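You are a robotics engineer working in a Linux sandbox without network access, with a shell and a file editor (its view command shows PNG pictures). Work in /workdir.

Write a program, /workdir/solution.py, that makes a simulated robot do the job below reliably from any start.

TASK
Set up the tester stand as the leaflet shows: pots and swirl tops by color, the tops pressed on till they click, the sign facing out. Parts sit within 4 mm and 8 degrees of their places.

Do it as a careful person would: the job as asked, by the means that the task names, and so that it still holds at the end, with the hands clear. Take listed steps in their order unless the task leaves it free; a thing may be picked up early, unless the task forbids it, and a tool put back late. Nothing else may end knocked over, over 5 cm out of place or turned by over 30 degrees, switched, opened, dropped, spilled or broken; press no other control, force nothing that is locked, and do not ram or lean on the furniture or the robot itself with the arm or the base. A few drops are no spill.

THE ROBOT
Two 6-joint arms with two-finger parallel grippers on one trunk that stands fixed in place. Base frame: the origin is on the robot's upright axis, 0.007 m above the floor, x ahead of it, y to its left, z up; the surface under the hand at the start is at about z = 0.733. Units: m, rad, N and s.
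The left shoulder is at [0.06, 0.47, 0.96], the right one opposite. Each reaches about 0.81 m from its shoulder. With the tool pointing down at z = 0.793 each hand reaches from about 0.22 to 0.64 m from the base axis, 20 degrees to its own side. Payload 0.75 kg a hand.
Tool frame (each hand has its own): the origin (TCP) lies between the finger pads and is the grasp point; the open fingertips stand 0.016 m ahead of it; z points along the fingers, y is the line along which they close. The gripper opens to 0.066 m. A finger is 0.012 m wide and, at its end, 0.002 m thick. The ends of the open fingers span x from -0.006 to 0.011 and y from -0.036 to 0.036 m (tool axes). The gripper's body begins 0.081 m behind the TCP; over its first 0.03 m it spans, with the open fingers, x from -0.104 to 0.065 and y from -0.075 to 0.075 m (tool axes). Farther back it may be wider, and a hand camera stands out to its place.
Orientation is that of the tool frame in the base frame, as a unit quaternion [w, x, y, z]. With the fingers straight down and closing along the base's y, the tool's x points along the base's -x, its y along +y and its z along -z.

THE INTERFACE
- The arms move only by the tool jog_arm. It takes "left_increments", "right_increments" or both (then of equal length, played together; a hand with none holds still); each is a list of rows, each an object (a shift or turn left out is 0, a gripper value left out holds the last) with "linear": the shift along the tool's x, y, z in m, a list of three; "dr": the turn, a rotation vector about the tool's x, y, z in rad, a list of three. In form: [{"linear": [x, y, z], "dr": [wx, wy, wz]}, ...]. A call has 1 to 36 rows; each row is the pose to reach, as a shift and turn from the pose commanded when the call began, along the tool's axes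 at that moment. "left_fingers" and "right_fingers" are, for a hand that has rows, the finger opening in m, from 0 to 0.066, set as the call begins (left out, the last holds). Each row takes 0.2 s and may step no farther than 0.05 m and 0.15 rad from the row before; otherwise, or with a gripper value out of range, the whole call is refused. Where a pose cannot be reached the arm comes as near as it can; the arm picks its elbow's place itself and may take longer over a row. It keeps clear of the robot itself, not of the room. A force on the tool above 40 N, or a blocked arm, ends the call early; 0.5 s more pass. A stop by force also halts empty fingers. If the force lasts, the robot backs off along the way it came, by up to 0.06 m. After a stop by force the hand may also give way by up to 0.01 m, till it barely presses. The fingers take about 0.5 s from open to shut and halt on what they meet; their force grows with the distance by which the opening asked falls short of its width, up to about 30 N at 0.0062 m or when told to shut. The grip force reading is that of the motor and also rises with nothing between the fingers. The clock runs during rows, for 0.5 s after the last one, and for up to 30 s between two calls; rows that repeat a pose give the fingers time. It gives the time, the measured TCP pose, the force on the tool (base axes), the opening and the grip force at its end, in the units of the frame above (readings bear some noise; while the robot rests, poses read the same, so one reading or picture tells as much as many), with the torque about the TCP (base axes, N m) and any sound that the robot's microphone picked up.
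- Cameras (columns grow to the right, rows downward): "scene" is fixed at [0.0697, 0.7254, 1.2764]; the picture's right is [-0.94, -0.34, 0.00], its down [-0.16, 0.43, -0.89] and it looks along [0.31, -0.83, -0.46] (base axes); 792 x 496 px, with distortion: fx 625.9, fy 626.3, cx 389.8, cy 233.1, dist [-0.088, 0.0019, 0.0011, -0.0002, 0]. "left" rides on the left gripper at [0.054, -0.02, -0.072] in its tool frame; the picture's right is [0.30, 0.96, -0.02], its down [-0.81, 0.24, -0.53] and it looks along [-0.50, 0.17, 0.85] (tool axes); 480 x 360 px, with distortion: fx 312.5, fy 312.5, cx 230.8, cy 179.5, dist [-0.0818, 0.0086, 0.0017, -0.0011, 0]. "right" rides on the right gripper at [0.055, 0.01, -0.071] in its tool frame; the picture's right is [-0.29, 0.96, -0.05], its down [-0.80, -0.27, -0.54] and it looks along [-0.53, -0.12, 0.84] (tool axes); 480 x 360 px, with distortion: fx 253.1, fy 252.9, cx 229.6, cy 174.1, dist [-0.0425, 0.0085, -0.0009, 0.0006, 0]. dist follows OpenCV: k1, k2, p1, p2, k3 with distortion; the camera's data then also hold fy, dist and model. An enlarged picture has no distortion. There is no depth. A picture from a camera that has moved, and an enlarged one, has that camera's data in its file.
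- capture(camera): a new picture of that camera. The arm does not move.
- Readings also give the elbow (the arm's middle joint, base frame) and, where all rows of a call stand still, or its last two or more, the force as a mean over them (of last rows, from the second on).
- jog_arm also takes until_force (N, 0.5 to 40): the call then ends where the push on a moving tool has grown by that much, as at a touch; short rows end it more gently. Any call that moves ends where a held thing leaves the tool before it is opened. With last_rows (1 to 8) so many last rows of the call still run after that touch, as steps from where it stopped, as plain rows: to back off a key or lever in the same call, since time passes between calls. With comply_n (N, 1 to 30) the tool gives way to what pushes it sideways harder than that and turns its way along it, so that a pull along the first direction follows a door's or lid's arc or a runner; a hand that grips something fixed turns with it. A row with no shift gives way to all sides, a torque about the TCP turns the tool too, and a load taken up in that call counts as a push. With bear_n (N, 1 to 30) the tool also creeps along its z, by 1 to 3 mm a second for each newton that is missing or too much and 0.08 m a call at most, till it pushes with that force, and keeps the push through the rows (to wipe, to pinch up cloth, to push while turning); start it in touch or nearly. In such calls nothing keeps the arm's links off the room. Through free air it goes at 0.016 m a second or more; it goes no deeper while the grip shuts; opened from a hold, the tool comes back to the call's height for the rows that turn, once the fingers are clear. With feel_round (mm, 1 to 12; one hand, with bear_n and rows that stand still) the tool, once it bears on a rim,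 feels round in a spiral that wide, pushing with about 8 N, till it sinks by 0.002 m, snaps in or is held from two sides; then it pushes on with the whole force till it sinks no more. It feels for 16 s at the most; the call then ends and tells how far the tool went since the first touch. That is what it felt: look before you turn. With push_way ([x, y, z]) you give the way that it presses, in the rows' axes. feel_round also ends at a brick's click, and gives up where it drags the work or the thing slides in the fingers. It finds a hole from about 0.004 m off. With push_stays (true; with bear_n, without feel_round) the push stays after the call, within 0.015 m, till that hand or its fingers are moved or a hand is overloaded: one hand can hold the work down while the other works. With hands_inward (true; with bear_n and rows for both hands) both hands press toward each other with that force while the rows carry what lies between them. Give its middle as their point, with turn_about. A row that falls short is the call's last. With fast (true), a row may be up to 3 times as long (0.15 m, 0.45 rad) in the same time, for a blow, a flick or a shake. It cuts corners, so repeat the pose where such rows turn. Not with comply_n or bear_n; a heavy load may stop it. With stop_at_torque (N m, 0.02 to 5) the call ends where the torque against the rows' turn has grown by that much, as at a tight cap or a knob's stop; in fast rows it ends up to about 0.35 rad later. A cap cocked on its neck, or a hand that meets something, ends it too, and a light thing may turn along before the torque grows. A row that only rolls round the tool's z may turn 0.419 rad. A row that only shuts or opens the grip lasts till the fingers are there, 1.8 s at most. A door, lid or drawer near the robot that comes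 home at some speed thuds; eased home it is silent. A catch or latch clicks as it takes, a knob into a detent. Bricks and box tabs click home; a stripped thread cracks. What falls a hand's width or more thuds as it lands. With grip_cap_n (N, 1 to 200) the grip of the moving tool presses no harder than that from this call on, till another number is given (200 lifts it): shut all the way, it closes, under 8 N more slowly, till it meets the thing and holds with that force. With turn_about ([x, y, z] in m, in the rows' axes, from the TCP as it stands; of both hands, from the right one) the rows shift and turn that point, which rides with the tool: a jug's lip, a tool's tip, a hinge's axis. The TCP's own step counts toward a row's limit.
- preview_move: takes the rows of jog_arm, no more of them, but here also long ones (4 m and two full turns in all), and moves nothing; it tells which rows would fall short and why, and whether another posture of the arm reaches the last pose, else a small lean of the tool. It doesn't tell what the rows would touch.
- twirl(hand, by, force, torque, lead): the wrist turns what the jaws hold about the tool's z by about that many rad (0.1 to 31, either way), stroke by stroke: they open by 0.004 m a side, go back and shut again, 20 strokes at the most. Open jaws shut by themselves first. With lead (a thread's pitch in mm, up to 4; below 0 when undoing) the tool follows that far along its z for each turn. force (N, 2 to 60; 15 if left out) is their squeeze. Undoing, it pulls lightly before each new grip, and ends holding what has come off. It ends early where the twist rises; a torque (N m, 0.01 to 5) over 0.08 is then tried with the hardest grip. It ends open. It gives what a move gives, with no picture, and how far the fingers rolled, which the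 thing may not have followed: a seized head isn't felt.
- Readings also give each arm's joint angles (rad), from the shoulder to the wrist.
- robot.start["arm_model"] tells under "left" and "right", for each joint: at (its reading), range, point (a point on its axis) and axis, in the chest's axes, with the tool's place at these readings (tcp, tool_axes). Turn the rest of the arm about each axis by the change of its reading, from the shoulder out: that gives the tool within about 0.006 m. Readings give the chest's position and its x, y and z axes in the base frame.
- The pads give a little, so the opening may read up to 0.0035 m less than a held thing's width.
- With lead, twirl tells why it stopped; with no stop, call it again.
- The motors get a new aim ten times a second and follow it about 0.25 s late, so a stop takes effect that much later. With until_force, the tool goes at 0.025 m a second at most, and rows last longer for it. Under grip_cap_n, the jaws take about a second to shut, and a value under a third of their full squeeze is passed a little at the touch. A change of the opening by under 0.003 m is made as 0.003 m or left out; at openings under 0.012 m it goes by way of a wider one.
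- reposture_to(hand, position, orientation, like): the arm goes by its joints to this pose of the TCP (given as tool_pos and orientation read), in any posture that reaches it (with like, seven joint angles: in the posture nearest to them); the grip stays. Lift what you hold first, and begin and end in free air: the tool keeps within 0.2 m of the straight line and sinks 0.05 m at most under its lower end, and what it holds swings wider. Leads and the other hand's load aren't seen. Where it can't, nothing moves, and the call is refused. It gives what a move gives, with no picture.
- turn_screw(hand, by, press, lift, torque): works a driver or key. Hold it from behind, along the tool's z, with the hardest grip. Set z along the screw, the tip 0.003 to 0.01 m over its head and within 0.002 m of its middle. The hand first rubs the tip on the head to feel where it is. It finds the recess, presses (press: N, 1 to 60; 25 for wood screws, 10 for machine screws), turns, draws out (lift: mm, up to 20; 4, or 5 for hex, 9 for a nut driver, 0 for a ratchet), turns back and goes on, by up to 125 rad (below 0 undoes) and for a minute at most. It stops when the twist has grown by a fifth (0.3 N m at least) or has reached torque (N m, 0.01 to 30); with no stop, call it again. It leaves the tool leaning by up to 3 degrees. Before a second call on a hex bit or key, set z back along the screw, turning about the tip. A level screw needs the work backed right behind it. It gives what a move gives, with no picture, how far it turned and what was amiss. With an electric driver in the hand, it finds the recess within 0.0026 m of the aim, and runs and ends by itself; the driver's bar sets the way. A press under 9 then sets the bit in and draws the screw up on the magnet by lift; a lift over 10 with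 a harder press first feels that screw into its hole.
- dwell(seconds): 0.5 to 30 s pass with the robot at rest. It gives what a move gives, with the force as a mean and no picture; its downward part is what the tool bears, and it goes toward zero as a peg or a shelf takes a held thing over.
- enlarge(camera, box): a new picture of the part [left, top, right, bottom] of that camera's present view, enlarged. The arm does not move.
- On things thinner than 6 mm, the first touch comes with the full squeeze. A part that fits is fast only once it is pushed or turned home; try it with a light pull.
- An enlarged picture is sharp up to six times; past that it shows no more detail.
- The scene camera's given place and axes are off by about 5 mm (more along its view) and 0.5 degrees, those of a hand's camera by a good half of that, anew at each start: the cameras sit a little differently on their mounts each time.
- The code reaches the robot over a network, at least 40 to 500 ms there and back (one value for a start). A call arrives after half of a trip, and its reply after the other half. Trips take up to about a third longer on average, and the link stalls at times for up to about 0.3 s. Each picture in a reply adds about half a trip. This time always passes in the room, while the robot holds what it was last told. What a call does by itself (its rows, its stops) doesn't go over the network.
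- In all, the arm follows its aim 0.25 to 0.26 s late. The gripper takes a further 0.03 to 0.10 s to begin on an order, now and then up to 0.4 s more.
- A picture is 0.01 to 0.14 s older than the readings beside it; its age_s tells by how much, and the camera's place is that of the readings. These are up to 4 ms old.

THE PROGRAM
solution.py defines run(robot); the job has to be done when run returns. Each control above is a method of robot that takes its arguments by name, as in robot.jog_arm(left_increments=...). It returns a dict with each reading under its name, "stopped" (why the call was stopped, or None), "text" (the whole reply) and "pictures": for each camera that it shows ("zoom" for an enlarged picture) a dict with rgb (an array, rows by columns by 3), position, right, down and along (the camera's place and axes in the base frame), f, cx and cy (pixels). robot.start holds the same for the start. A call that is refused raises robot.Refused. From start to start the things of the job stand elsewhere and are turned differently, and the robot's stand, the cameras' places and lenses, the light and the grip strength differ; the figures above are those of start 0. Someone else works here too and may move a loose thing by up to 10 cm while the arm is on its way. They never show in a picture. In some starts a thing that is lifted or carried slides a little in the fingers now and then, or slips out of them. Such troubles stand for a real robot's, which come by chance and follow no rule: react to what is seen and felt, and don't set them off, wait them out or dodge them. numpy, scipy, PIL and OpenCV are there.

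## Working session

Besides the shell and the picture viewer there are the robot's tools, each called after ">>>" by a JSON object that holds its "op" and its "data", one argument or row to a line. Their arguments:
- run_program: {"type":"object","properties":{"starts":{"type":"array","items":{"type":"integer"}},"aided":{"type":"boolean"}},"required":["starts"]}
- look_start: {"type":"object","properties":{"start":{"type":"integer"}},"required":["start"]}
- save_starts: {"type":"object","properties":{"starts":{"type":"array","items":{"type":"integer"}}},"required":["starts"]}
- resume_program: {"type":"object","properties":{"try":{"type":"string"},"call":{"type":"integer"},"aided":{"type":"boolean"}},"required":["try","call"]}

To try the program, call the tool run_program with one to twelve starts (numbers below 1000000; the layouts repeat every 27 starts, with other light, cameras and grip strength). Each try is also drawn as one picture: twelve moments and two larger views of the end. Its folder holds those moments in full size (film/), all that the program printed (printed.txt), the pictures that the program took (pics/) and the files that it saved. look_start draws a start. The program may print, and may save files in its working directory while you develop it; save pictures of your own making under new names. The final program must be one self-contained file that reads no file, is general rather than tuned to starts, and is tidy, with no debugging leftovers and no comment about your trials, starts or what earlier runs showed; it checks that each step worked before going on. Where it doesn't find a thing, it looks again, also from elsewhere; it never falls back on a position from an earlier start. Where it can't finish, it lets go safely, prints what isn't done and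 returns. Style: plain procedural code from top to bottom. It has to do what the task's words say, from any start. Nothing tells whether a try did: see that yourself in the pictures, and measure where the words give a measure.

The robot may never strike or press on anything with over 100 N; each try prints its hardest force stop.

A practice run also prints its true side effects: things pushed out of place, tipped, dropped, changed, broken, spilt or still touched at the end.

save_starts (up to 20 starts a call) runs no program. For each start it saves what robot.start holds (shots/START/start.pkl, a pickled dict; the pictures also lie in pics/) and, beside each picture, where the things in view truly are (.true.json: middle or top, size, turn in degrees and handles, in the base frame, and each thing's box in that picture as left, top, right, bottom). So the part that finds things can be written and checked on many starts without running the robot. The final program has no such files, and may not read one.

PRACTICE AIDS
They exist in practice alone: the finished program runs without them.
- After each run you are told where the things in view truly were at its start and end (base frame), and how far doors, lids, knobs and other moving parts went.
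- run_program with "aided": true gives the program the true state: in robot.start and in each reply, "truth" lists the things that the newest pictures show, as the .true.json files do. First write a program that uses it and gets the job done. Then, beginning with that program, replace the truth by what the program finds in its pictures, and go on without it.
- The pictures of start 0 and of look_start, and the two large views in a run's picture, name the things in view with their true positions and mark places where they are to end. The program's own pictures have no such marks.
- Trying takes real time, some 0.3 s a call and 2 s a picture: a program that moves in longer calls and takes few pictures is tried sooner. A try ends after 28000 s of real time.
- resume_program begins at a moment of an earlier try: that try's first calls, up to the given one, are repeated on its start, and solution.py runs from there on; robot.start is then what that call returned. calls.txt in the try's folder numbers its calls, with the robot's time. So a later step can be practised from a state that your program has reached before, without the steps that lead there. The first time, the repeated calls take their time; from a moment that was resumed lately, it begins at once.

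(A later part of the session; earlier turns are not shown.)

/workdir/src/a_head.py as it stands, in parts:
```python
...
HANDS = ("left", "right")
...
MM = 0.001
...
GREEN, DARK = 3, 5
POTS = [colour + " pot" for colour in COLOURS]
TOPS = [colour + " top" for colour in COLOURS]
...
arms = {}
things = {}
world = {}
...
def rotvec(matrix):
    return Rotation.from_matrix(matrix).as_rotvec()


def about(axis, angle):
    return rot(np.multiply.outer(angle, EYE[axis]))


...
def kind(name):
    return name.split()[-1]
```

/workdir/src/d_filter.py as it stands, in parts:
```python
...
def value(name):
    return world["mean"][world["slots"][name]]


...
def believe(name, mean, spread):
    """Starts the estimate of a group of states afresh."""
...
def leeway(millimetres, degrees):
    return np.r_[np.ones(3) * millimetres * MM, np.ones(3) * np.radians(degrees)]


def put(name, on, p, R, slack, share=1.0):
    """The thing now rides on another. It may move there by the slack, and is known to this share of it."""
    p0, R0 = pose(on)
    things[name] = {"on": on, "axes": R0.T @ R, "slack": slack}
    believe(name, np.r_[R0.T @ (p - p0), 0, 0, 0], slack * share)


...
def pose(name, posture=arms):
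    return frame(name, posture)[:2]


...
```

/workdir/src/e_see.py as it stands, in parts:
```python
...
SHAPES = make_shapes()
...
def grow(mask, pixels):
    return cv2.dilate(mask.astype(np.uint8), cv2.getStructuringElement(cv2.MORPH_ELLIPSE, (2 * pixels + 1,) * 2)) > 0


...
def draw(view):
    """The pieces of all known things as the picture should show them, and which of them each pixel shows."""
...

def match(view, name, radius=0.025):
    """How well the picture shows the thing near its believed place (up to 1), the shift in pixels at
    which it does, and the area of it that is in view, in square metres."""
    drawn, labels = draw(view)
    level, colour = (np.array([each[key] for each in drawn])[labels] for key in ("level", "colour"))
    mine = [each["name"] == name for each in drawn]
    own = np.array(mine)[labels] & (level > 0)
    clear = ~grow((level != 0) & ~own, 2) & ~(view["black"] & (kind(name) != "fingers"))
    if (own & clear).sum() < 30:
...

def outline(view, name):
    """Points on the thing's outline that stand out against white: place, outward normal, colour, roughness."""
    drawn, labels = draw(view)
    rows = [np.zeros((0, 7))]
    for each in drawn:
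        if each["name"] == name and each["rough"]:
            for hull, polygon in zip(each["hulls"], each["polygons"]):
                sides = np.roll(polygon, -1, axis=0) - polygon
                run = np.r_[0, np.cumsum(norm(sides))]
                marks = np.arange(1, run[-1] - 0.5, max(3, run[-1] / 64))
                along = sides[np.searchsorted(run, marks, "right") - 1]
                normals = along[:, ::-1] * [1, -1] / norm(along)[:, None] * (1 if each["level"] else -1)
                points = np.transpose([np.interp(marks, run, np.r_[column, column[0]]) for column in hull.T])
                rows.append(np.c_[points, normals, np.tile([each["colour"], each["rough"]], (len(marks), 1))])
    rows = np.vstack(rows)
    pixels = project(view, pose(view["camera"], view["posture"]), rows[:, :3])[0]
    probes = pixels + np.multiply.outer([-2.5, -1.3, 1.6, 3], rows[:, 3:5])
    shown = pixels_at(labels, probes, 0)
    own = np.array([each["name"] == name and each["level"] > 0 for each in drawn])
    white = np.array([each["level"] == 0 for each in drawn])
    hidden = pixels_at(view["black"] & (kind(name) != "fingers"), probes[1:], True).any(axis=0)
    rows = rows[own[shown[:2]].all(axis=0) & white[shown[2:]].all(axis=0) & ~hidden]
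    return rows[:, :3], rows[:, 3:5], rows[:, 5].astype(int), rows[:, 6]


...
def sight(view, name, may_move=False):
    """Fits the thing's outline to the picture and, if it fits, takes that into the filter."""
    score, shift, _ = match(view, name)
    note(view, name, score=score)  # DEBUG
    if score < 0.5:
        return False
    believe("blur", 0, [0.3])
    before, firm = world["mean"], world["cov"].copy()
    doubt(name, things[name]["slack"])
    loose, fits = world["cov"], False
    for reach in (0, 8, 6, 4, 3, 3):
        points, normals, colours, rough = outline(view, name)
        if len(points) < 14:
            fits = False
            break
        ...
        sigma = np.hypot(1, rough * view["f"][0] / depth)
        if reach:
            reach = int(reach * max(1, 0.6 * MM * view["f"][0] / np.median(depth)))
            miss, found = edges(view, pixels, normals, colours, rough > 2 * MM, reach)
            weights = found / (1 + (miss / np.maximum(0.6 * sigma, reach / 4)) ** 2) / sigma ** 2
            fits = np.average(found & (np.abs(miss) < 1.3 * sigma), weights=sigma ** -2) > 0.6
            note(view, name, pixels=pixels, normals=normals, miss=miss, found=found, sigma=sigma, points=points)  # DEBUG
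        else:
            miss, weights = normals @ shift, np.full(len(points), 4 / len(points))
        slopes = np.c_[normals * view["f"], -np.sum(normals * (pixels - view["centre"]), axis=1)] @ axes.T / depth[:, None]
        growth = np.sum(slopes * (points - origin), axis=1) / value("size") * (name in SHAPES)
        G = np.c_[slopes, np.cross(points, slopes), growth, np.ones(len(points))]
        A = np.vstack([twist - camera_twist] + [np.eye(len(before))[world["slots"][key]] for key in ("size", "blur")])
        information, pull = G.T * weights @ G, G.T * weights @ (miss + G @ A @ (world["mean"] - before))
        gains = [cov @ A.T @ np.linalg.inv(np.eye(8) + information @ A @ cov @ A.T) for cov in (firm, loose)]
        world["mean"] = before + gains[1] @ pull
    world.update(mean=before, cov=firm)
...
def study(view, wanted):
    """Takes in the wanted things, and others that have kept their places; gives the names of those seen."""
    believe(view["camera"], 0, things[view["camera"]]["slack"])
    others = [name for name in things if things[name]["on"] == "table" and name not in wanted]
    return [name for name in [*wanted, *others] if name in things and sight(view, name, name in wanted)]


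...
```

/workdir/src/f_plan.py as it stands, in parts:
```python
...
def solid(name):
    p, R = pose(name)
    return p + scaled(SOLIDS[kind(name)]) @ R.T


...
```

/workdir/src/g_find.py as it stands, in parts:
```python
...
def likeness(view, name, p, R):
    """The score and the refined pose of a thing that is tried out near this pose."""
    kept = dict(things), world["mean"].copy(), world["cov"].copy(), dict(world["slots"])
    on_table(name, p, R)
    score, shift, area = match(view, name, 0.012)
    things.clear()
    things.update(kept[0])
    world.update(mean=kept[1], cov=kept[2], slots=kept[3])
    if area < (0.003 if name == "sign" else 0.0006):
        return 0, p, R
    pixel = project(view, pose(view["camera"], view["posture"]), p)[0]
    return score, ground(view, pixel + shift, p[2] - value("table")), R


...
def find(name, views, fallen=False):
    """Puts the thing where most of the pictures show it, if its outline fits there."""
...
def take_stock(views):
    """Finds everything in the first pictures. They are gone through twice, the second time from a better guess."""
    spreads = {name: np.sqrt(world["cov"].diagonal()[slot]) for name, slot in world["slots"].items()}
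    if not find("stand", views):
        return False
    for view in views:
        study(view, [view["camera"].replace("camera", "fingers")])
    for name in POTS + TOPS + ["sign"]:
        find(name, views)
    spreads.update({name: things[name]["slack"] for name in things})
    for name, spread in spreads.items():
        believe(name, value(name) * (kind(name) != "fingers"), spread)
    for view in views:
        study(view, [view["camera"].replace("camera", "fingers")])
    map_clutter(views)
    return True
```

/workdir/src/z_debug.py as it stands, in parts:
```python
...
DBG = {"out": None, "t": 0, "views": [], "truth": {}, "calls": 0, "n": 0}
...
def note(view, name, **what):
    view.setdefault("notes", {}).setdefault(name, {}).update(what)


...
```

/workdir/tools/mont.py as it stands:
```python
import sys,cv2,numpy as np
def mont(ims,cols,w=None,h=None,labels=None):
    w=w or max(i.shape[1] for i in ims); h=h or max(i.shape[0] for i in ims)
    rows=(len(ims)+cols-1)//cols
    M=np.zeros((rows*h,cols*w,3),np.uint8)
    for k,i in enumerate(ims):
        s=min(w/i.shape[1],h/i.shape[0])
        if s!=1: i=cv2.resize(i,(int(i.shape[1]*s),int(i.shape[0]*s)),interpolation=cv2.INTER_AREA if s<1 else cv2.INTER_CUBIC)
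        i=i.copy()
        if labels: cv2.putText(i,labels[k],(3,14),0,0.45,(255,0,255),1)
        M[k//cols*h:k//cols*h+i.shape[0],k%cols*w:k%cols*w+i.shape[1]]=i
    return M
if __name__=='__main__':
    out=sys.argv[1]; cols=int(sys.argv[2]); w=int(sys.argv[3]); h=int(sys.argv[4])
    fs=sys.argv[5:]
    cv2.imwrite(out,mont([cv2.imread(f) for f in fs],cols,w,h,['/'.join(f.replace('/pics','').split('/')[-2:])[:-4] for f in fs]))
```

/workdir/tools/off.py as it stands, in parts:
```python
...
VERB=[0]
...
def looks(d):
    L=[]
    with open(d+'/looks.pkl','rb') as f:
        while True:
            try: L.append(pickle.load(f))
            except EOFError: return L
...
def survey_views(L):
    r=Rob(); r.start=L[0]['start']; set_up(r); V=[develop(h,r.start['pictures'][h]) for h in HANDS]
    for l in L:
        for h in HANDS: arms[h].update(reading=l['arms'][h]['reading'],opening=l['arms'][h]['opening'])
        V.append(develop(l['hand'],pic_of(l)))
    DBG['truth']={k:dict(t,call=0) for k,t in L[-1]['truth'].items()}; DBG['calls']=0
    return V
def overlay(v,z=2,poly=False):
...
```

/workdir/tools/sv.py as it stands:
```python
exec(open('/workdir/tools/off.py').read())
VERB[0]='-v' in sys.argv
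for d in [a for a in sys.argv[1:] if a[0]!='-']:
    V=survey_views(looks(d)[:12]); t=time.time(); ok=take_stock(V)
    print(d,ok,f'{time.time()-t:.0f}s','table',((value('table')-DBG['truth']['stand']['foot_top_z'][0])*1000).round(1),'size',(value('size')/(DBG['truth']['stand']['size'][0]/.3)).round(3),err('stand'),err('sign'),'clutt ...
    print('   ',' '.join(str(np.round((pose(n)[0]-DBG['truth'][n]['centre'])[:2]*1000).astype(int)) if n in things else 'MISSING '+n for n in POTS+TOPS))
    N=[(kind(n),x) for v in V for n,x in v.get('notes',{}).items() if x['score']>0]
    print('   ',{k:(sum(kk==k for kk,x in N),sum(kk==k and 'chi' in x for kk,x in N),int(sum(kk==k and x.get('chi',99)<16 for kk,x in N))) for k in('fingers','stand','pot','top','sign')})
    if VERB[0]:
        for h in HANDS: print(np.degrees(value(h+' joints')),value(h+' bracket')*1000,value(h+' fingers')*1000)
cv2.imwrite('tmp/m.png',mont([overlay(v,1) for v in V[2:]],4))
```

View /workdir/tmp/m.png

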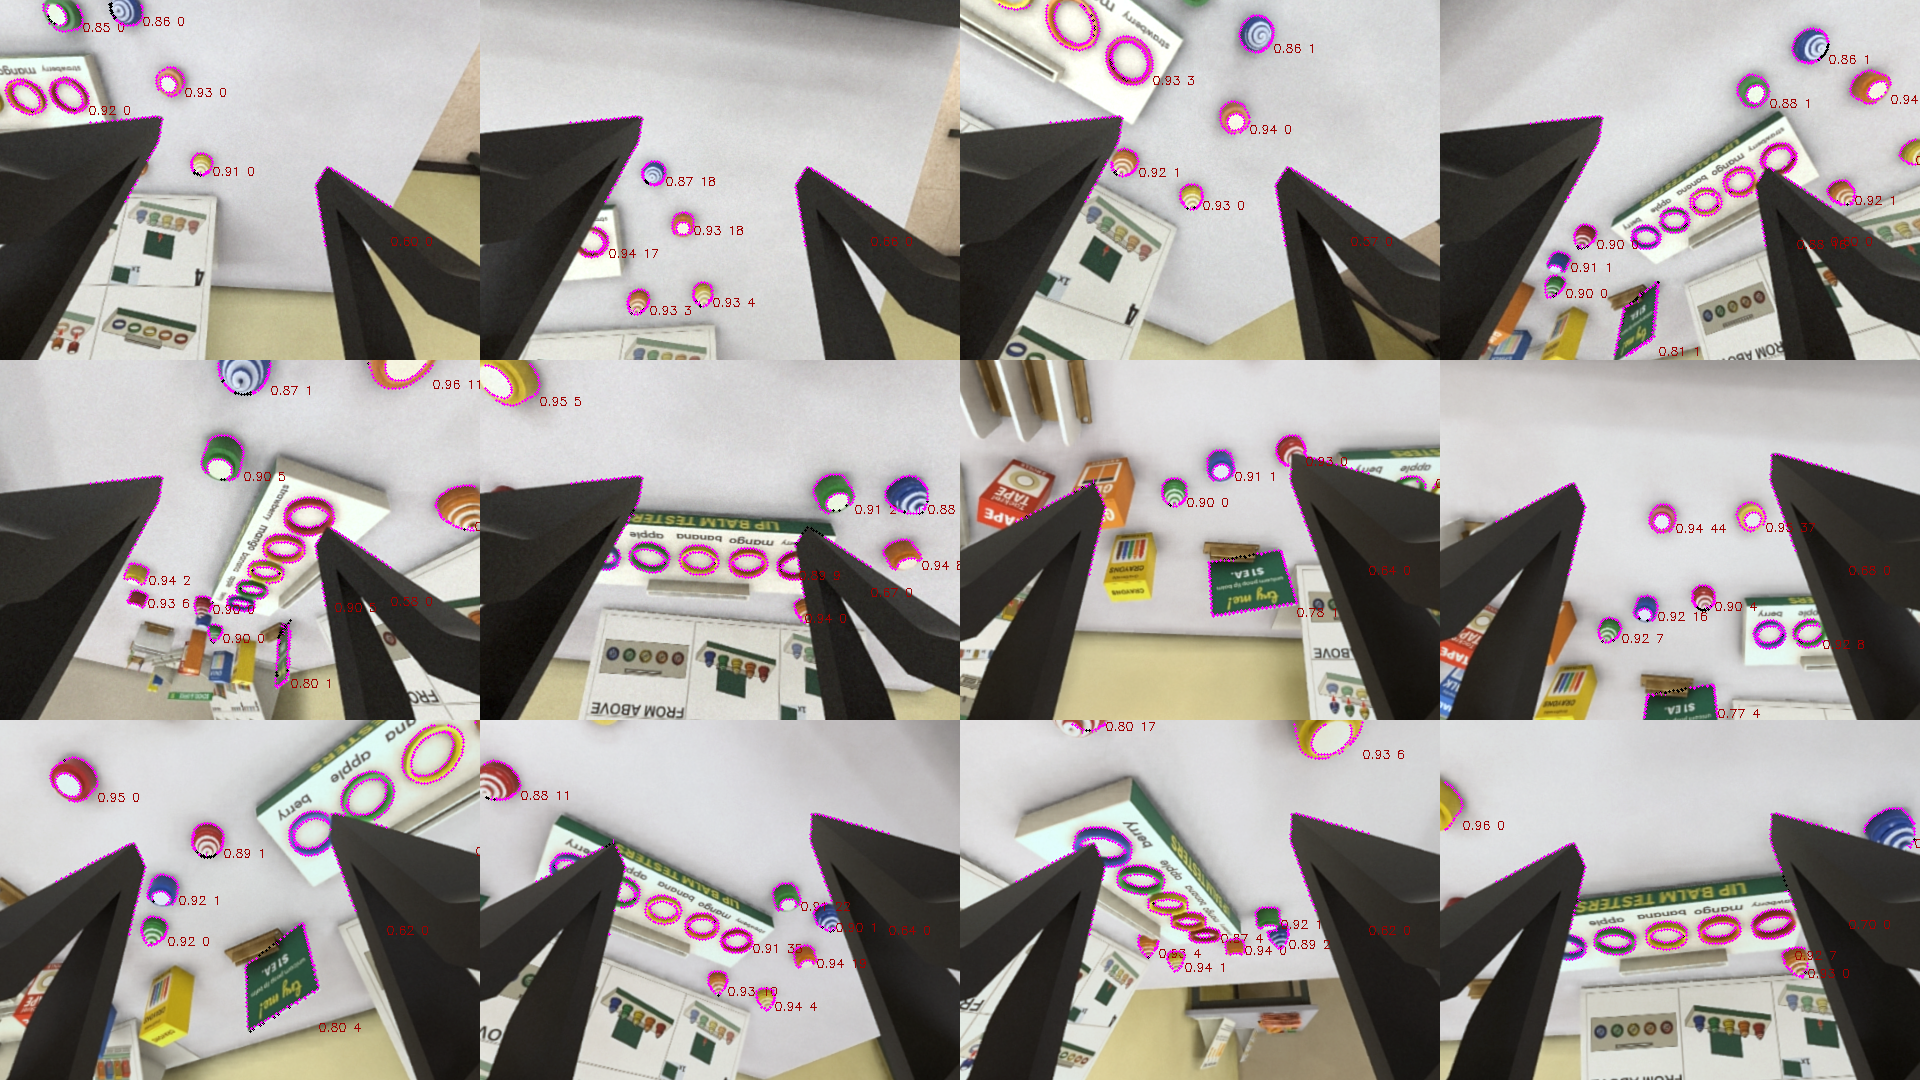

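```bash
cd /workdir && cat > tmp/q.py <<'EOF'
exec(open('/workdir/tools/off.py').read())
OUT={}
for d in sys.argv[1:]:
    V=survey_views(looks(d)[:12]); T=DBG['truth']; z0=T['stand']['foot_top_z'][0]
    believe('table',z0,[0]); believe('size',T['stand']['size'][0]/.3,[0])
    for n in ['stand']+POTS+TOPS: put(n,'table',np.r_[T[n]['centre'][:2],z0],about(2,np.radians(T[n]['yaw'])),leeway([.4,.4,0],[0,0,.3]))
    for h in HANDS:
        believe(h+' joints',0,np.zeros(6)); things[h+' camera']['slack']=leeway(8,3)
    for v in V[:2]: believe(v['camera'],0,np.zeros(6)); sight(v,v['camera'].replace('camera','fingers'))
    print(d,[ (value(h+' bracket')[:3]-arms[h]['mount'][0]).round(4)*1000 for h in HANDS])
    for h in HANDS: believe(h+' bracket',value(h+' bracket').copy(),np.zeros(6))
    OUT[d]=[]
    for v in V:
        c=v['camera']; h=c.split()[0]; believe(c,0,leeway(8,3)); p0,R0=pose(c,v['posture'])
        for it in range(2):
            believe(c,value(c).copy(),leeway(8,3)); n=sum(sight(v,n) for n in ['stand']+POTS+TOPS)
        p,R=pose(c,v['posture']); s=world['slots'][c]
        print(h,n,((p-p0)*1000).round(1),np.degrees(rotvec(R@R0.T)).round(2),(np.sqrt(world['cov'][s,s].diagonal()[:3])*1000).round(1),v['posture'][h]['reading'].round(2))
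        OUT[d].append((h,v['posture'][h]['reading'],p,R,p0,R0,world['cov'][s,s].copy()))
pickle.dump(OUT,open('tmp/cams.pkl','wb'))
EOF
python3 tmp/q.py runs/009_start4 & python3 tools/sv.py runs/009_start{1,7,10} > tmp/o.txt; wait; cat tmp/o.txt; cat tools/kfit.py
```

```text
runs/009_start4 [array([-3.9,  3.4,  0.9]), array([ 3.4,  1.3, -2.9])]
left 6 [0.3 1.5 1.7] [-0.29  0.88  0.03] [2.5 2.5 1.1] [-0.92  0.59  0.89 -0.    1.68 -0.92]
right 6 [-4.5  1.8  1.1] [ 4.02 -0.65  0.17] [1.2 2.  0.6] [ 0.72  0.38  1.36 -0.    1.43  0.72]
left 5 [2.4 0.1 3.2] [-0.4   0.9   0.05] [1.6 2.7 1.6] [-0.35  0.41  1.16 -0.    1.59 -0.11]
left 5 [1.9 2.2 2.9] [-0.67  1.   -0.01] [3.  3.1 2.1] [-0.6   0.43  1.16 -0.13  1.89 -0.41]
left 5 [1.1 1.8 1.4] [-0.55  0.83  0.05] [1.7 1.2 0.6] [-0.65  0.83  0.69 -0.    1.65 -1.05]
left 9 [1.5 0.2 1.7] [-0.07  0.83  0.09] [0.8 1.4 0.3] [-0.95  0.79  0.72 -0.    1.67 -0.08]
left 9 [-0.1  1.1  1.1] [-0.51  0.2   0.66] [0.5 0.5 0.3] [-0.54  0.58  1.47 -0.35  0.95  1.13]
left 5 [2.3 0.9 1.1] [0.03 1.04 0.31] [0.8 0.7 0.3] [-1.05  0.94  0.74  0.14  1.38 -0.91]
right 2 [4.  1.7 5.1] [ 2.83 -0.42  0.73] [5.9 6.4 2.9] [ 0.36  0.23  1.48 -0.    1.46  0.1 ]
right 6 [-4.1  2.2 -1.6] [ 4.15 -0.7  -0.33] [1.6 2.6 1.3] [0.64 0.25 1.41 0.14 1.81 0.43]
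right 5 [-3.2  1.7  3. ] [ 4.01 -0.55  0.18] [1.  1.  0.4] [ 0.72  0.72  0.94 -0.    1.51  1.12]
right 6 [-5.8  4.1 -0.7] [3.76 0.12 0.16] [1.4 1.3 0.5] [ 0.94  0.59  1.11 -0.    1.48  0.08]
right 8 [-2.8  0.5  0.2] [ 2.14 -2.4  -1.81] [0.6 0.4 0.4] [ 0.47  0.56  1.57  0.39  0.87 -1.26]
right 3 [-5.   3.1  3. ] [3.83 0.97 0.44] [1.4 0.9 0.3] [ 1.1   0.85  0.97 -0.15  1.25  0.99]
runs/009_start1 True 17s table [-19.8] size [0.993] stand err[-3.2, 5.1, -20.2] tilt 0.0/0 yaw0.2 - clutter 2161
    [0 6] [0 4] [-3  3] [-5  5] [-1  5] [-5  5] [-4  5] [0 5] [-5  4] [-2  7]
    {'fingers': (14, 14, 14), 'stand': (13, 12, 8), 'pot': (37, 34, 29), 'top': (31, 30, 30), 'sign': (0, 0, 0)}
runs/009_start7 True 13s table [-19.2] size [0.998] stand err[2.6, 0.7, -19.4] tilt 0.0/0 yaw0.1 sign err[3.3, -0.9, -20.0] tilt 0.3/0 yaw1.0 clutter 2549
    [2 0] [2 0] [4 2] [3 0] [2 0] [2 1] [3 0] [2 0] [3 0] [3 0]
    {'fingers': (14, 14, 14), 'stand': (11, 11, 7), 'pot': (29, 28, 25), 'top': (39, 38, 37), 'sign': (7, 6, 4)}
runs/009_start10 True 13s table [-17.7] size [0.997] stand err[3.8, -2.7, -18.0] tilt 0.0/0 yaw-0.4 sign err[0.3, -7.3, -18.6] tilt 0.4/0 yaw0.5 clutter 1810
    [ 1 -3] [ 0 -5] [ 8 -3] [ 6 -5] [ 7 -5] [ 0 -5] [ 2 -3] [ 8 -5] [ 8 -6] [ 2 -6]
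    {'fingers': (14, 14, 14), 'stand': (11, 11, 8), 'pot': (37, 32, 28), 'top': (33, 28, 26), 'sign': (6, 5, 5)}
import sys; sys.path.insert(0,'tools')
from kin import *
np.set_printoptions(linewidth=220,suppress=True,precision=2)
def gtorque(P,A,p,R):
    coms=[(0.5*(P[1]+P[2]),0.8,1),(0.5*(P[2]+P[4]),0.75,2),(P[4]+0.06*R[:,2],0.2,4),(p-0.1*R[:,2]-0.01*R[:,0],0.6,5)]
    return np.array([sum(A[j]@np.cross(c-P[j],[0,0,-9.8*m]) for c,m,k in coms if k>=j) for j in range(6)])
for d in sys.argv[1:]:
    s,x,views=pickle.load(open(d+'/ba.pkl','rb'))
    for h in('left','right'):
      M=arm_model(s,h); print(d,h)
      for mode in (0,1,2):
        rows=[]; prev=None
        sig=np.r_[[.01,.01,.01,.03,.03,.05],[.003]*3,[.005]*3,np.array([1e-6,.003,.005,.03,.03,.1])*(1 if mode>0 else 1e-4),[.005 if mode>1 else 1e-7]*6,[.0005]*3,[.002]*3]
        A_=np.diag(1/sig**2); b=0
        for v in views:
            if v['h']!=h: continue
            q=ik(M,*pose(v['rd'],h),joints(v['rd'],h)); p,R,J,P,A=fk(M,q,True)
            dR=v['R']@v['R0'].T; e=np.r_[v['C']-v['C0'],rvec(dR)]
            Jc=np.vstack([np.cross(A,v['C0']-P).T,A.T]); dq=np.sign(q-prev)*(np.abs(q-prev)>.03) if prev is not None else q*0; prev=q
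            W0=np.eye(6); W0[:3,3:]=np.cross(np.eye(3),v['C0']-[.45,0,.74]).T
            G=np.c_[Jc,np.kron(np.eye(2),R),Jc*gtorque(P,A,p,R),Jc*dq,W0]
            W=np.linalg.inv(v['cov']*.5+np.diag([1e-4**2]*3+[5e-4**2]*3)); A_+=G.T@W@G; b=b+G.T@W@e; rows.append((G,e,W,v,q))
        k=np.linalg.solve(A_,b); r=np.array([e-G@k for G,e,W,v,q in rows]); chi=[a@w[2]@a for a,w in zip(r,rows)]
        at=np.array([a[:3]+np.cross(a[3:],w[3]['R'][:,2]*.25) for a,w in zip(r,rows)])
        print(' mode',mode,'chi',np.median(chi).round(1),'rms@.25',at.std(0)*1000,r[:,3:].std(0)*57.3,'off',k[:6]*57.3,'cam',k[6:9]*1000,k[9:12]*57.3)
        if mode: print('      comp',k[13:18]*1000,'lash',k[18:24]*1000)
```

```bash
cd /workdir && cat > tmp/q2.py <<'EOF'
exec(open('/workdir/tools/off.py').read())
V=survey_views(looks('runs/009_start7')[:12]); T=DBG['truth']; print(T['stand'])
s0=sight
def sight(v,n,m=False):
    r=s0(v,n,m)
    if 'chi' in v['notes'][n]: print([id(a) for a in V].index(id(v)),n,r,round(v['notes'][n]['chi'],1),value('table'),value('size'),value('blur'),np.sqrt(world['cov'].diagonal()[:2])*[1000,1],np.median(np.abs(v['notes'][n]['miss'])).round(2))
    return r
find('stand',V)
for v in V: study(v,[v['camera'].replace('camera','fingers')] if v is V[0] or v is V[1] else [])
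EOF
python3 tmp/q2.py
```

```text
{'name': 'tester stand', 'centre': [0.507, -0.071, 0.769], 'size': [0.297, 0.109, 0.044], 'yaw': 7.0, 'tilt': 0, 'foot_top_z': [0.747, 0.79], 'call': 0}
7 stand True 0.3 [0.742] [0.983] [-0.385] [7.552 0.029] 0.25
0 left fingers True 0.0 [0.742] [0.985] [-0.13] [7.368 0.029] 0.14
0 stand True 1.5 [0.741] [0.984] [-0.558] [4.934 0.011] 0.25
1 right fingers True 0.0 [0.741] [0.984] [-0.182] [4.934 0.011] 0.21
1 stand True 2.1 [0.743] [0.989] [-0.456] [4.333 0.01 ] 0.19
5 stand True 1.2 [0.743] [0.985] [-0.427] [3.659 0.007] 0.24
6 stand True 4.2 [0.743] [0.987] [-0.122] [3.213 0.005] 0.13
7 stand True 0.2 [0.742] [0.988] [-0.462] [3.104 0.005] 0.23
8 stand True 1.4 [0.742] [0.989] [-0.915] [2.902 0.004] 0.35
9 stand True 3.6 [0.742] [0.989] [-0.38] [2.629 0.004] 0.26
10 stand True 0.4 [0.742] [0.989] [-0.237] [2.458 0.003] 0.21
11 stand True 1.3 [0.742] [0.988] [-0.376] [2.364 0.003] 0.2
12 stand True 2.5 [0.744] [0.988] [-0.619] [1.741 0.002] 0.2
13 stand True 2.1 [0.745] [0.989] [-0.754] [1.587 0.002] 0.26
```

```bash
cd /workdir && sed -i '/^find(/,$d' tmp/q2.py && echo 'take_stock(V)' >> tmp/q2.py && python3 tmp/q2.py | grep -v fingers | sed -n '12,60p'
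```

```text
12 stand True 2.2 [0.745] [0.988] [-0.574] [1.476 0.002] 0.18
13 stand True 2.3 [0.746] [0.988] [-0.809] [1.308 0.002] 0.24
13 red pot True 0.0 [0.746] [0.988] [-0.623] [1.307 0.002] 0.41
7 orange pot True 0.0 [0.746] [0.988] [-0.562] [1.293 0.002] 0.33
11 yellow pot True 0.0 [0.746] [0.988] [-0.381] [1.293 0.002] 0.3
6 green pot True 0.0 [0.746] [0.988] [-0.26] [1.291 0.002] 0.16
9 blue pot True 0.0 [0.746] [0.988] [-0.288] [1.29  0.002] 0.21
12 red top True 0.0 [0.746] [0.988] [-0.267] [1.289 0.002] 0.24
5 orange top True 0.0 [0.746] [0.988] [-0.221] [1.289 0.002] 0.2
1 yellow top True 0.0 [0.746] [0.988] [0.135] [1.288 0.002] 0.15
6 green top True 0.2 [0.746] [0.988] [-0.235] [1.286 0.002] 0.27
6 blue top True 0.0 [0.746] [0.988] [-0.261] [1.285 0.002] 0.24
10 sign True 0.5 [0.746] [0.988] [-0.429] [1.284 0.002] 0.65
0 stand True 0.3 [0.736] [0.978] [-0.611] [9.678 0.023] 0.25
0 red pot True 0.1 [0.734] [0.983] [-0.322] [9.216 0.021] 0.2
0 orange pot True 0.1 [0.736] [0.983] [-0.184] [7.77 0.02] 0.12
0 yellow pot True 0.0 [0.736] [0.983] [-0.283] [7.228 0.018] 0.23
0 red top True 0.0 [0.735] [0.984] [-0.084] [7.022 0.018] 0.26
0 blue top True 0.1 [0.735] [0.985] [0.066] [6.897 0.017] 0.24
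1 stand True 0.3 [0.732] [0.992] [-0.513] [5.782 0.013] 0.2
1 green pot True 0.0 [0.731] [0.993] [-0.532] [4.852 0.011] 0.21
1 orange top True 0.1 [0.731] [0.992] [-0.255] [4.52 0.01] 0.2
1 yellow top True 0.0 [0.731] [0.992] [0.129] [4.397 0.009] 0.18
1 green top True 0.0 [0.731] [0.992] [-0.065] [4.258 0.009] 0.23
1 blue top True 0.6 [0.732] [0.991] [-0.071] [3.947 0.009] 0.1
1 sign True 0.3 [0.732] [0.991] [-0.292] [3.763 0.008] 0.44
2 yellow pot True 0.8 [0.733] [0.987] [-0.317] [3.3   0.006] 0.28
3 red pot True 2.8 [0.732] [0.985] [-0.353] [3.244 0.005] 0.22
3 orange pot False 30.0 [0.732] [0.985] [0.] [3.244 0.005] 0.15
3 yellow pot True 7.4 [0.734] [0.983] [-0.117] [3.168 0.005] 0.19
3 red top False 16.1 [0.734] [0.983] [0.] [3.168 0.005] 0.17
4 red pot True 0.5 [0.735] [0.981] [-0.545] [3.046 0.005] 0.23
4 yellow pot True 4.2 [0.734] [0.984] [-0.262] [3.041 0.005] 0.19
5 stand False 17.5 [0.735] [0.983] [0.] [3.03  0.005] 0.26
5 red top True 13.0 [0.738] [0.978] [-0.216] [2.911 0.004] 0.22
5 orange top True 3.9 [0.736] [0.978] [-0.086] [2.753 0.004] 0.23
5 yellow top True 0.3 [0.736] [0.978] [-0.099] [2.723 0.004] 0.22
5 green top True 1.3 [0.736] [0.977] [-0.192] [2.691 0.004] 0.22
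5 blue top True 2.6 [0.736] [0.976] [0.008] [2.675 0.004] 0.33
5 sign False 130.8 [0.736] [0.976] [0.] [2.675 0.004] 0.51
6 stand True 13.9 [0.735] [0.979] [-0.112] [2.367 0.004] 0.14
6 red pot True 3.7 [0.734] [0.981] [-0.192] [2.219 0.004] 0.11
6 orange pot True 3.8 [0.729] [0.983] [-0.385] [1.302 0.003] 0.22
6 green pot True 0.3 [0.729] [0.982] [-0.248] [1.289 0.003] 0.13
6 blue pot True 0.2 [0.729] [0.982] [-0.373] [1.288 0.003] 0.26
6 orange top True 0.7 [0.73] [0.982] [-0.132] [1.269 0.003] 0.21
6 yellow top True 0.3 [0.73] [0.982] [-0.245] [1.262 0.003] 0.23
6 green top True 0.1 [0.73] [0.982] [-0.203] [1.258 0.003] 0.22
6 blue top True 1.2 [0.73] [0.982] [-0.237] [1.257 0.003] 0.28
```

```bash
cd /workdir && python3 - <<'EOF'
s=open('src/g_find.py').read()
s=s.replace('believe(name, value(name) * (kind(name) != "fingers"), spread)','believe(name, value(name), spread)')
open('src/g_find.py','w').write(s)
s=open('src/e_see.py').read()
s=s.replace('believe("blur", 0, [0.3])','believe("blur", -0.2, [0.3])')
open('src/e_see.py','w').write(s)
EOF
export OMP_NUM_THREADS=1; python3 tools/sv.py runs/009_start{4,7,10,11} > tmp/o.txt & python3 tools/sv.py runs/009_start{12,29,33,1}; wait; cat tmp/o.txt; python3 tools/sv.py -v runs/009_start1 | grep 'guesses sign'
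```

```text
runs/009_start12 True 11s table [-1.] size [0.999] stand err[-2.3, 1.0, -1.0] tilt 0.0/0 yaw0.3 - clutter 1680
    [-2  1] [-2  1] [-2  0] [-2  0] [-2  0] [-2  0] [-1 -1] [-3  1] [-2  1] [-2  0]
    {'fingers': (14, 14, 14), 'stand': (11, 9, 9), 'pot': (31, 26, 26), 'top': (32, 30, 30), 'sign': (0, 0, 0)}
runs/009_start29 False 0s table [-8.] size [0.984] - - clutter 0
    MISSING red pot MISSING orange pot MISSING yellow pot MISSING green pot MISSING blue pot MISSING red top MISSING orange top MISSING yellow top MISSING green top MISSING blue top
    {'fingers': (0, 0, 0), 'stand': (2, 0, 0), 'pot': (0, 0, 0), 'top': (0, 0, 0), 'sign': (0, 0, 0)}
runs/009_start33 False 0s table [-4.] size [0.926] - - clutter 0
    MISSING red pot MISSING orange pot MISSING yellow pot MISSING green pot MISSING blue pot MISSING red top MISSING orange top MISSING yellow top MISSING green top MISSING blue top
    {'fingers': (0, 0, 0), 'stand': (2, 0, 0), 'pot': (0, 0, 0), 'top': (0, 0, 0), 'sign': (0, 0, 0)}
runs/009_start1 True 12s table [-1.8] size [0.996] stand err[-2.6, 5.1, -2.2] tilt 0.0/0 yaw0.1 - clutter 2143
    [0 6] [0 4] [-3  4] [-4  5] [-1  4] [-4  5] [-4  5] [0 5] [-4  4] [-2  6]
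    {'fingers': (14, 14, 14), 'stand': (13, 12, 12), 'pot': (36, 34, 34), 'top': (31, 30, 30), 'sign': (0, 0, 0)}
runs/009_start4 True 14s table [-0.4] size [0.998] stand err[5.1, 5.8, -0.2] tilt 0.0/0 yaw0.9 sign err[7.5, 7.5, -0.4] tilt 0.6/0 yaw1.0 clutter 3309
    [8 4] [1 6] [7 4] [4 5] [9 6] [8 6] [2 8] [1 7] [9 6] [3 5]
    {'fingers': (14, 14, 14), 'stand': (14, 14, 14), 'pot': (35, 31, 31), 'top': (42, 40, 39), 'sign': (7, 6, 6)}
runs/009_start7 True 12s table [-0.] size [0.998] stand err[1.1, 0.5, -0.3] tilt 0.0/0 yaw0.2 sign err[0.7, -0.1, -1.8] tilt 0.4/0 yaw1.1 clutter 2578
    [1 0] [1 1] [1 1] [1 1] [1 1] [0 1] [0 1] [1 1] [1 1] [1 0]
    {'fingers': (14, 14, 14), 'stand': (11, 11, 11), 'pot': (31, 28, 28), 'top': (39, 37, 37), 'sign': (7, 6, 4)}
runs/009_start10 True 11s table [0.3] size [0.998] stand err[3.4, -3.1, 0.1] tilt 0.0/0 yaw-0.3 sign err[-0.3, -5.8, -0.6] tilt 0.4/0 yaw0.2 clutter 1784
    [ 1 -3] [ 0 -4] [ 7 -3] [ 6 -5] [ 6 -5] [ 0 -4] [ 2 -3] [ 7 -5] [ 7 -6] [ 1 -5]
    {'fingers': (14, 14, 14), 'stand': (11, 11, 11), 'pot': (37, 32, 32), 'top': (33, 28, 28), 'sign': (6, 5, 5)}
runs/009_start11 False 0s table [6.] size [0.932] - - clutter 0
    MISSING red pot MISSING orange pot MISSING yellow pot MISSING green pot MISSING blue pot MISSING red top MISSING orange top MISSING yellow top MISSING green top MISSING blue top
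    {'fingers': (0, 0, 0), 'stand': (3, 0, 0), 'pot': (0, 0, 0), 'top': (0, 0, 0), 'sign': (0, 0, 0)}
guesses sign [(0.72, [0.68, -0.23], 1), (0.34, [0.74, 0.15], 1), (0.65, [0.67, -0.23], 1), (0.61, [0.67, -0.22], 1), (0.68, [0.68, -0.23], 1), (0.43, [0.66, -0.23], 1), (0.69, [0.68, -0.23], 1), (0.37, [0.76, 0.18], 1)]
```

```bash
cd /workdir && cat > tmp/q2.py <<'EOF'
exec(open('/workdir/tools/off.py').read())
ims=[];VERB[0]=1
for s in (29,33,11,12):
    V=survey_views(looks(f'runs/009_start{s}')[:12]); T=DBG['truth']
    find('stand',V)
    if s==12:
        for v in V: study(v,[])
    for i,v in enumerate(V):
        if 'notes' in v and 'chi' not in v['notes']['stand'] and v['notes']['stand']['score']>0: print(s,i,v['notes']['stand']['score']); ims.append(overlay(v,1))
cv2.imwrite('tmp/m.png',mont(ims,4))
EOF
python3 tmp/q2.py
```

```text
guesses stand [(0.8, [0.48, 0.06], 1), (0.8, [0.49, 0.06], 1), (0.8, [0.49, 0.06], 1), (1.0, [0.49, 0.06], 1), (1.0, [0.49, 0.07], 1), (1.0, [0.49, 0.07], 1), (1.0, [0.48, 0.05], 1), (1.0, [0.48, 0.05], 1), (1.0, [0.48, 0.06], 1), (1.0, [0.5, 0.06], 1), (1.0, [0.5, 0.06], 1), (1.0, [0.5, 0.06], 1), (1.0, [0.5, 0.07], 1), (1.0, [0.51, 0.07], 1), (1.0, [0.5, 0.07], 1), (0.8, [0.5, 0.09], 1), (0.8, [0.5, 0.09], 1), (1.0, [0.51, 0.06], 1), (1.0, [0.51, 0.06], 1), (1.0, [0.51, 0.06], 1)]
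29 11 0.4075759947299957
29 13 0.30725568532943726
guesses stand [(1.0, [0.42, -0.03], 1), (1.0, [0.42, -0.03], 1), (1.0, [0.42, -0.03], 1), (1.0, [0.43, -0.05], 1), (1.0, [0.43, -0.05], 1), (1.0, [0.43, -0.05], 1), (1.0, [0.43, -0.05], 1), (1.0, [0.44, -0.05], 1), (1.0, [0.43, -0.05], 1), (1.0, [0.42, -0.04], 1), (1.0, [0.42, -0.04], 1), (1.0, [0.42, -0.04], 1), (0.8, [0.43, -0.04], 1)]
33 7 0.270637571811676
33 11 0.43756675720214844
guesses stand [(1.0, [0.47, 0.06], 1), (1.0, [0.47, 0.06], 1), (1.0, [0.47, 0.06], 1), (0.8, [0.47, 0.08], 1), (1.0, [0.47, 0.07], 1), (1.0, [0.47, 0.08], 1), (1.0, [0.46, 0.06], 1), (1.0, [0.47, 0.06], 1), (1.0, [0.46, 0.06], 1), (0.8, [0.47, 0.09], 1), (1.0, [0.49, 0.11], 1), (1.0, [0.48, 0.11], 1), (0.8, [0.47, 0.09], 1), (0.8, [0.47, 0.08], 1), (0.8, [0.47, 0.09], 1)]
11 5 0.2980113625526428
11 6 0.37333059310913086
11 7 0.47268253564834595
guesses stand [(1.0, [0.44, 0.02], 1), (1.0, [0.44, 0.02], 1), (1.0, [0.43, 0.02], 1), (0.8, [0.44, 0.02], 1), (1.0, [0.45, 0.02], 1), (1.0, [0.45, 0.02], 1), (1.0, [0.45, 0.02], 1), (1.0, [0.45, 0.02], 1), (1.0, [0.45, 0.02], 1), (1.0, [0.45, 0.02], 1), (0.8, [0.45, 0.01], 1), (0.8, [0.45, 0.01], 1), (0.8, [0.45, 0.01], 1), (1.0, [0.44, 0.03], 1), (0.8, [0.44, 0.03], 1), (1.0, [0.44, 0.03], 1)]
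12 3 0.8596956729888916
```

View /workdir/tmp/m.png

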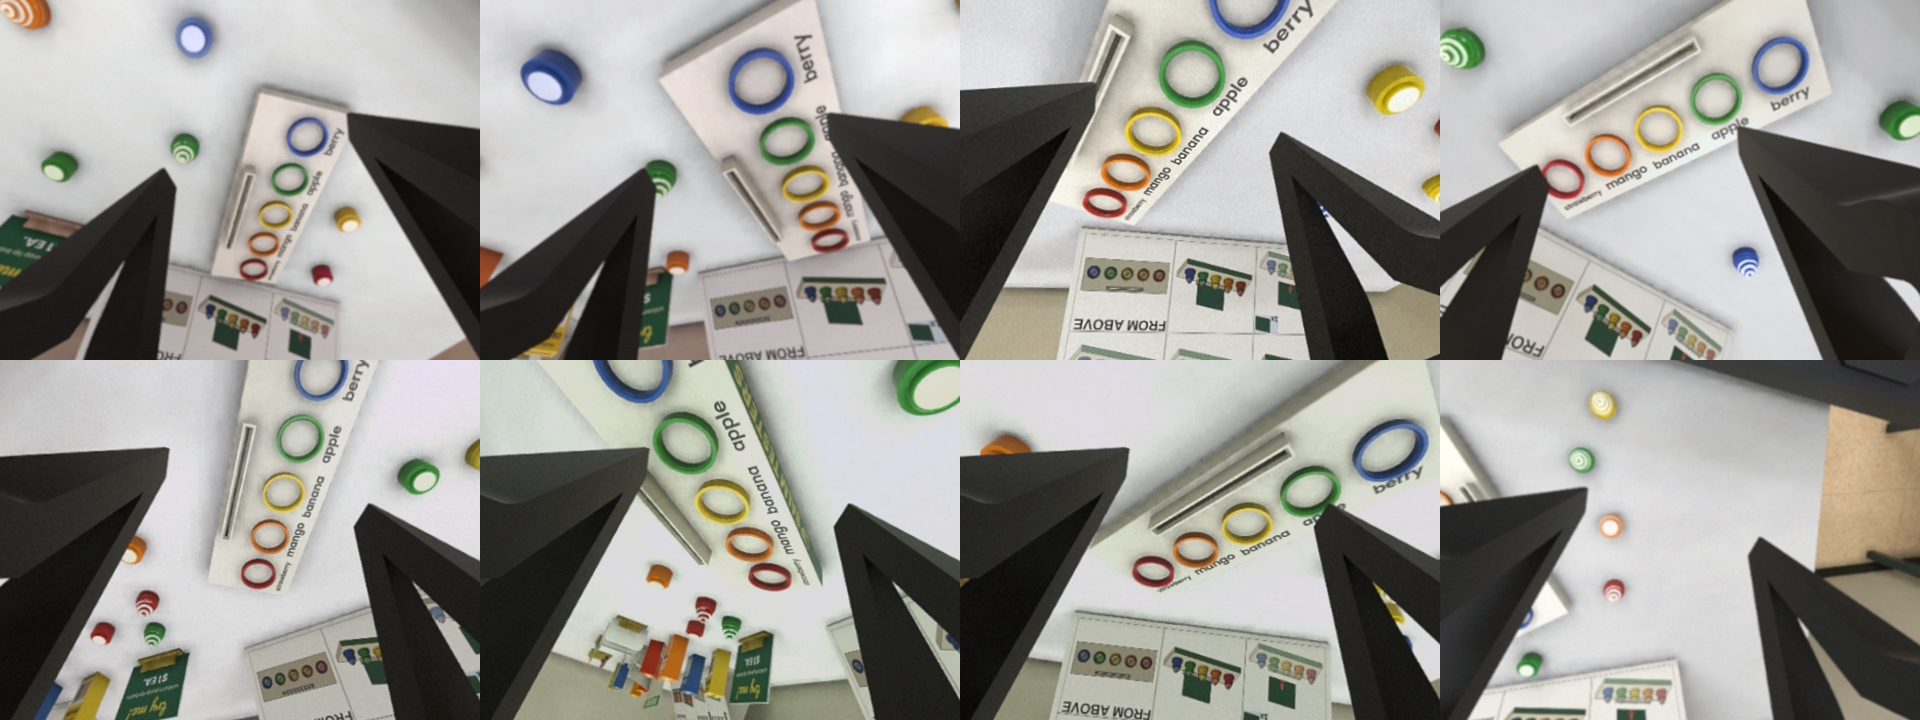

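```bash
cd /workdir && python3 - <<'EOF'
s=open('src/e_see.py').read()
a=s.index('def match('); b=s.index('def outline(')
s=s[:a]+'''def correlate(seen, meant, clear, reach):
    """The best correlation of a template with the clear part of a picture, and the shift that gives it."""
    window = grow(meant > 0.2, 7)
    x, y, w, h = cv2.boundingRect(np.uint8(window))

    def slide(image, template):
        image = np.pad(image, reach)[y:y + h + 2 * reach, x:x + w + 2 * reach]
        return cv2.matchTemplate(image, np.float32(template[y:y + h, x:x + w]), cv2.TM_CCORR)

    count, seen_sum, meant_sum = np.maximum(slide(clear, window), 1), slide(clear * seen, window), slide(clear, meant)
    seen_spread = slide(clear * seen ** 2, window) - seen_sum ** 2 / count + 0.0003 * count
    meant_spread = slide(clear, meant ** 2) - meant_sum ** 2 / count + 0.02 * np.sum(clear * meant ** 2)
    scores = (slide(clear * seen, meant) - seen_sum * meant_sum / count) / np.sqrt(np.abs(seen_spread * meant_spread))
    far = np.linspace(-1, 1, 2 * reach + 1) ** 2
    _, score, _, best = cv2.minMaxLoc(scores - 0.1 * (far + far[:, None]))
    return score, np.array(best) - reach


def match(view, name, radius=0.025):
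    """For each colour of the thing and of what rides on it: how well the picture shows it near its believed
    place (up to 1), the shift in pixels at which it does, and the area in view, in square metres."""
    drawn, labels = draw(view)
    level, colour = (np.array([each[key] for each in drawn], np.float32)[labels] for key in ("level", "colour"))
    mine = [each["level"] > 0 and name in (each["name"], things[each["name"]]["on"]) for each in drawn]
    own = np.array(mine)[labels]
    clear = ~grow((level != 0) & ~own, 2) & ~(view["black"] & (kind(name) != "fingers"))
    scores, shifts, areas = np.zeros(DARK + 1), np.zeros((DARK + 1, 2)), np.full(DARK + 1, 1e-12)
    for each, distance in {each["colour"]: each["distance"] for each in itertools.compress(drawn, mine)}.items():
        pixel, meant, seen = distance / view["f"][0], level * own * (colour == each), np.minimum(view["tints"][each], 0.4)
        zoom = min(1, pixel / (1.5 * MM))
        if np.sum(meant * clear) * zoom ** 2 < 25:
            continue
        if name == "sign":
            seen = cv2.morphologyEx(seen, cv2.MORPH_CLOSE, np.ones((int(0.012 / pixel) | 1,) * 2))
        seen, meant, mask = (cv2.resize(np.float32(image), None, fx=zoom, fy=zoom, interpolation=cv2.INTER_AREA)
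                             for image in (seen, meant, clear))
        areas[each] = np.sum(mask * (meant > 0.3)) * (pixel / zoom) ** 2
        seen, meant = (cv2.GaussianBlur(image, (0, 0), 0.8) for image in (seen, meant))
        if meant.max() > 0.3:
            scores[each], shift = correlate(seen, meant, mask, int(radius * zoom / pixel) + 1)
            shifts[each] = shift / zoom
    return scores, shifts, areas


'''+s[b:]
s=s.replace('''    score, shift, _ = match(view, name)
    note(view, name, score=score)  # DEBUG
    if score < 0.5:''','''    scores, shifts, areas = match(view, name)
    note(view, name, score=np.average(scores, weights=areas))  # DEBUG
    if np.average(scores, weights=areas) < 0.5:''')
s=s.replace('miss, weights = normals @ shift, np.full(len(points), 4 / len(points))','miss, weights = np.sum(normals * shifts[colours], axis=1), 0.05 * (scores[colours] > 0.5) / sigma ** 2')
open('src/e_see.py','w').write(s)
s=open('src/g_find.py').read()
s=s.replace('    score, shift, area = match(view, name, 0.012)\n','    score, shift, area = (each.sum(axis=0) for each in match(view, name, 0.015))\n')
open('src/g_find.py','w').write(s)
EOF
export OMP_NUM_THREADS=1; python3 tools/sv.py runs/009_start{4,7,10,11} > tmp/o.txt & python3 tools/sv.py runs/009_start{12,29,33,1}; wait; cat tmp/o.txt; python3 tools/sv.py -v runs/009_start1 | grep 'guesses sign'
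```

```text
runs/009_start12 True 12s table [-1.3] size [0.999] stand err[-2.1, 1.3, -1.3] tilt 0.0/0 yaw0.3 sign err[-0.5, 0.8, -1.9] tilt 0.1/1 yaw0.5 clutter 1361
    [-1  1] [-2  1] [-1  0] [-2  1] [-2  0] [-2  1] [ 0 -1] [-2  1] [-2  1] [-1  0]
    {'fingers': (14, 14, 14), 'stand': (11, 9, 9), 'pot': (31, 26, 26), 'top': (32, 30, 30), 'sign': (8, 6, 6)}
runs/009_start29 True 14s table [-0.3] size [0.998] stand err[1.7, -2.6, 0.0] tilt 0.0/0 yaw-0.5 sign err[0.4, -3.9, -1.0] tilt 0.5/0 yaw0.6 clutter 1613
    [ 3 -3] [ 1 -4] [ 3 -3] [ 0 -3] [ 1 -2] [ 3 -2] [ 0 -2] [ 3 -2] [ 1 -2] [ 4 -2]
    {'fingers': (14, 14, 14), 'stand': (11, 11, 11), 'pot': (42, 37, 37), 'top': (27, 26, 26), 'sign': (10, 7, 5)}
runs/009_start33 True 12s table [-1.4] size [1.] stand err[-0.8, -0.3, -1.6] tilt 0.0/0 yaw-0.1 sign err[-1.0, -0.7, -2.3] tilt 0.6/1 yaw0.7 clutter 3141
    [-1 -1] [-1 -1] [-1 -1] [-1  0] [-1  0] [-1  1] [-1  0] [0 1] [-1 -1] [-1  0]
    {'fingers': (14, 14, 14), 'stand': (11, 11, 11), 'pot': (24, 21, 21), 'top': (35, 32, 32), 'sign': (6, 5, 5)}
runs/009_start1 True 13s table [-1.8] size [0.996] stand err[-2.4, 5.3, -2.2] tilt 0.0/0 yaw0.1 sign err[0.7, 6.1, -3.0] tilt 0.4/0 yaw0.5 clutter 1947
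    [0 6] [0 4] [-3  4] [-4  5] [-1  4] [-4  5] [-4  5] [0 5] [-4  4] [-1  6]
    {'fingers': (14, 14, 14), 'stand': (13, 12, 12), 'pot': (36, 34, 34), 'top': (31, 30, 30), 'sign': (8, 7, 5)}
runs/009_start4 True 15s table [-0.4] size [0.998] stand err[5.1, 5.8, -0.2] tilt 0.0/0 yaw0.9 sign err[7.6, 7.5, -0.4] tilt 0.6/0 yaw1.0 clutter 3308
    [8 4] [1 6] [7 4] [4 5] [9 6] [8 6] [2 8] [1 7] [9 6] [3 5]
    {'fingers': (14, 14, 14), 'stand': (14, 14, 14), 'pot': (35, 31, 31), 'top': (42, 40, 39), 'sign': (7, 6, 6)}
runs/009_start7 True 13s table [-0.] size [0.998] stand err[1.1, 0.5, -0.3] tilt 0.0/0 yaw0.2 sign err[0.7, -0.0, -1.8] tilt 0.4/0 yaw1.2 clutter 2577
    [1 0] [1 1] [1 1] [1 1] [1 1] [0 1] [0 1] [1 1] [1 1] [1 0]
    {'fingers': (14, 14, 14), 'stand': (11, 11, 11), 'pot': (31, 28, 28), 'top': (39, 37, 37), 'sign': (7, 6, 5)}
runs/009_start10 True 13s table [0.3] size [0.998] stand err[3.5, -3.1, 0.1] tilt 0.0/0 yaw-0.3 sign err[-0.2, -5.8, -0.6] tilt 0.4/0 yaw0.2 clutter 1785
    [ 1 -3] [ 0 -4] [ 7 -3] [ 6 -5] [ 6 -5] [ 0 -4] [ 2 -3] [ 7 -5] [ 7 -6] [ 1 -5]
    {'fingers': (14, 14, 14), 'stand': (11, 11, 11), 'pot': (37, 32, 32), 'top': (33, 28, 28), 'sign': (6, 5, 5)}
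runs/009_start11 True 14s table [-3.1] size [1.001] stand err[-7.8, 3.5, -3.4] tilt 0.0/0 yaw0.8 sign err[-5.2, 3.4, -4.8] tilt 0.2/0 yaw0.2 clutter 1320
    [-5  2] [-7  2] [-9  4] [-9  4] [-10   4] [-6  3] [-6  1] [-9  4] [-6  3] [-10   5]
    {'fingers': (14, 14, 14), 'stand': (12, 11, 11), 'pot': (37, 36, 36), 'top': (34, 31, 31), 'sign': (7, 6, 6)}
guesses sign [(0.81, [0.68, -0.23], 1), (0.34, [0.74, 0.16], 1), (0.62, [0.67, -0.22], 1), (0.59, [0.67, -0.22], 1), (0.77, [0.68, -0.23], 1), (0.41, [0.66, -0.23], 1), (0.78, [0.68, -0.23], 1), (0.38, [0.74, 0.17], 1)]
```

```bash
cd /workdir && cat > tmp/q2.py <<'EOF'
exec(open('/workdir/tools/off.py').read())
ims=[];maps=[]
for s in (4,33):
    V=survey_views(looks(f'runs/009_start{s}')[:12]); T=DBG['truth']; take_stock(V)
    M=np.full((400,700,3),255,np.uint8); P=lambda p:(int(350-p[1]*500),int(470-p[0]*500))
    for p in world['clutter'][np.argsort(world['clutter'][:,2])]: cv2.circle(M,P(p),3,(0,int(255-(p[2]-value('table')[0])*1700),255),-1)
    for n in things:
        if n in SHAPES:
            for p in solid(n): cv2.circle(M,P(p),0,(0,0,0),-1)
    for n,t in T.items():
        if n not in things: cv2.putText(M,'+'+n[:4],P(t['centre']),0,.4,(255,0,0))
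    maps.append(M)
    for v in V:
        n=v['notes']['sign']
        if 'chi' in n and len(n['pixels'])>40:
            c=n['pixels'].mean(0); ims.append(cv2.getRectSubPix(overlay(v,3),(350,350),tuple(c*3)))
for f in ('175','203'): ims.append(cv2.imread(f'runs/008_start0/pics/{f}_zoom.png')[150:500,150:500])
cv2.imwrite('tmp/m.png',np.vstack([np.hstack(maps),mont(ims[-8:],4,350,350)]))
EOF
python3 tmp/q2.py
```

```text
(no output)
```

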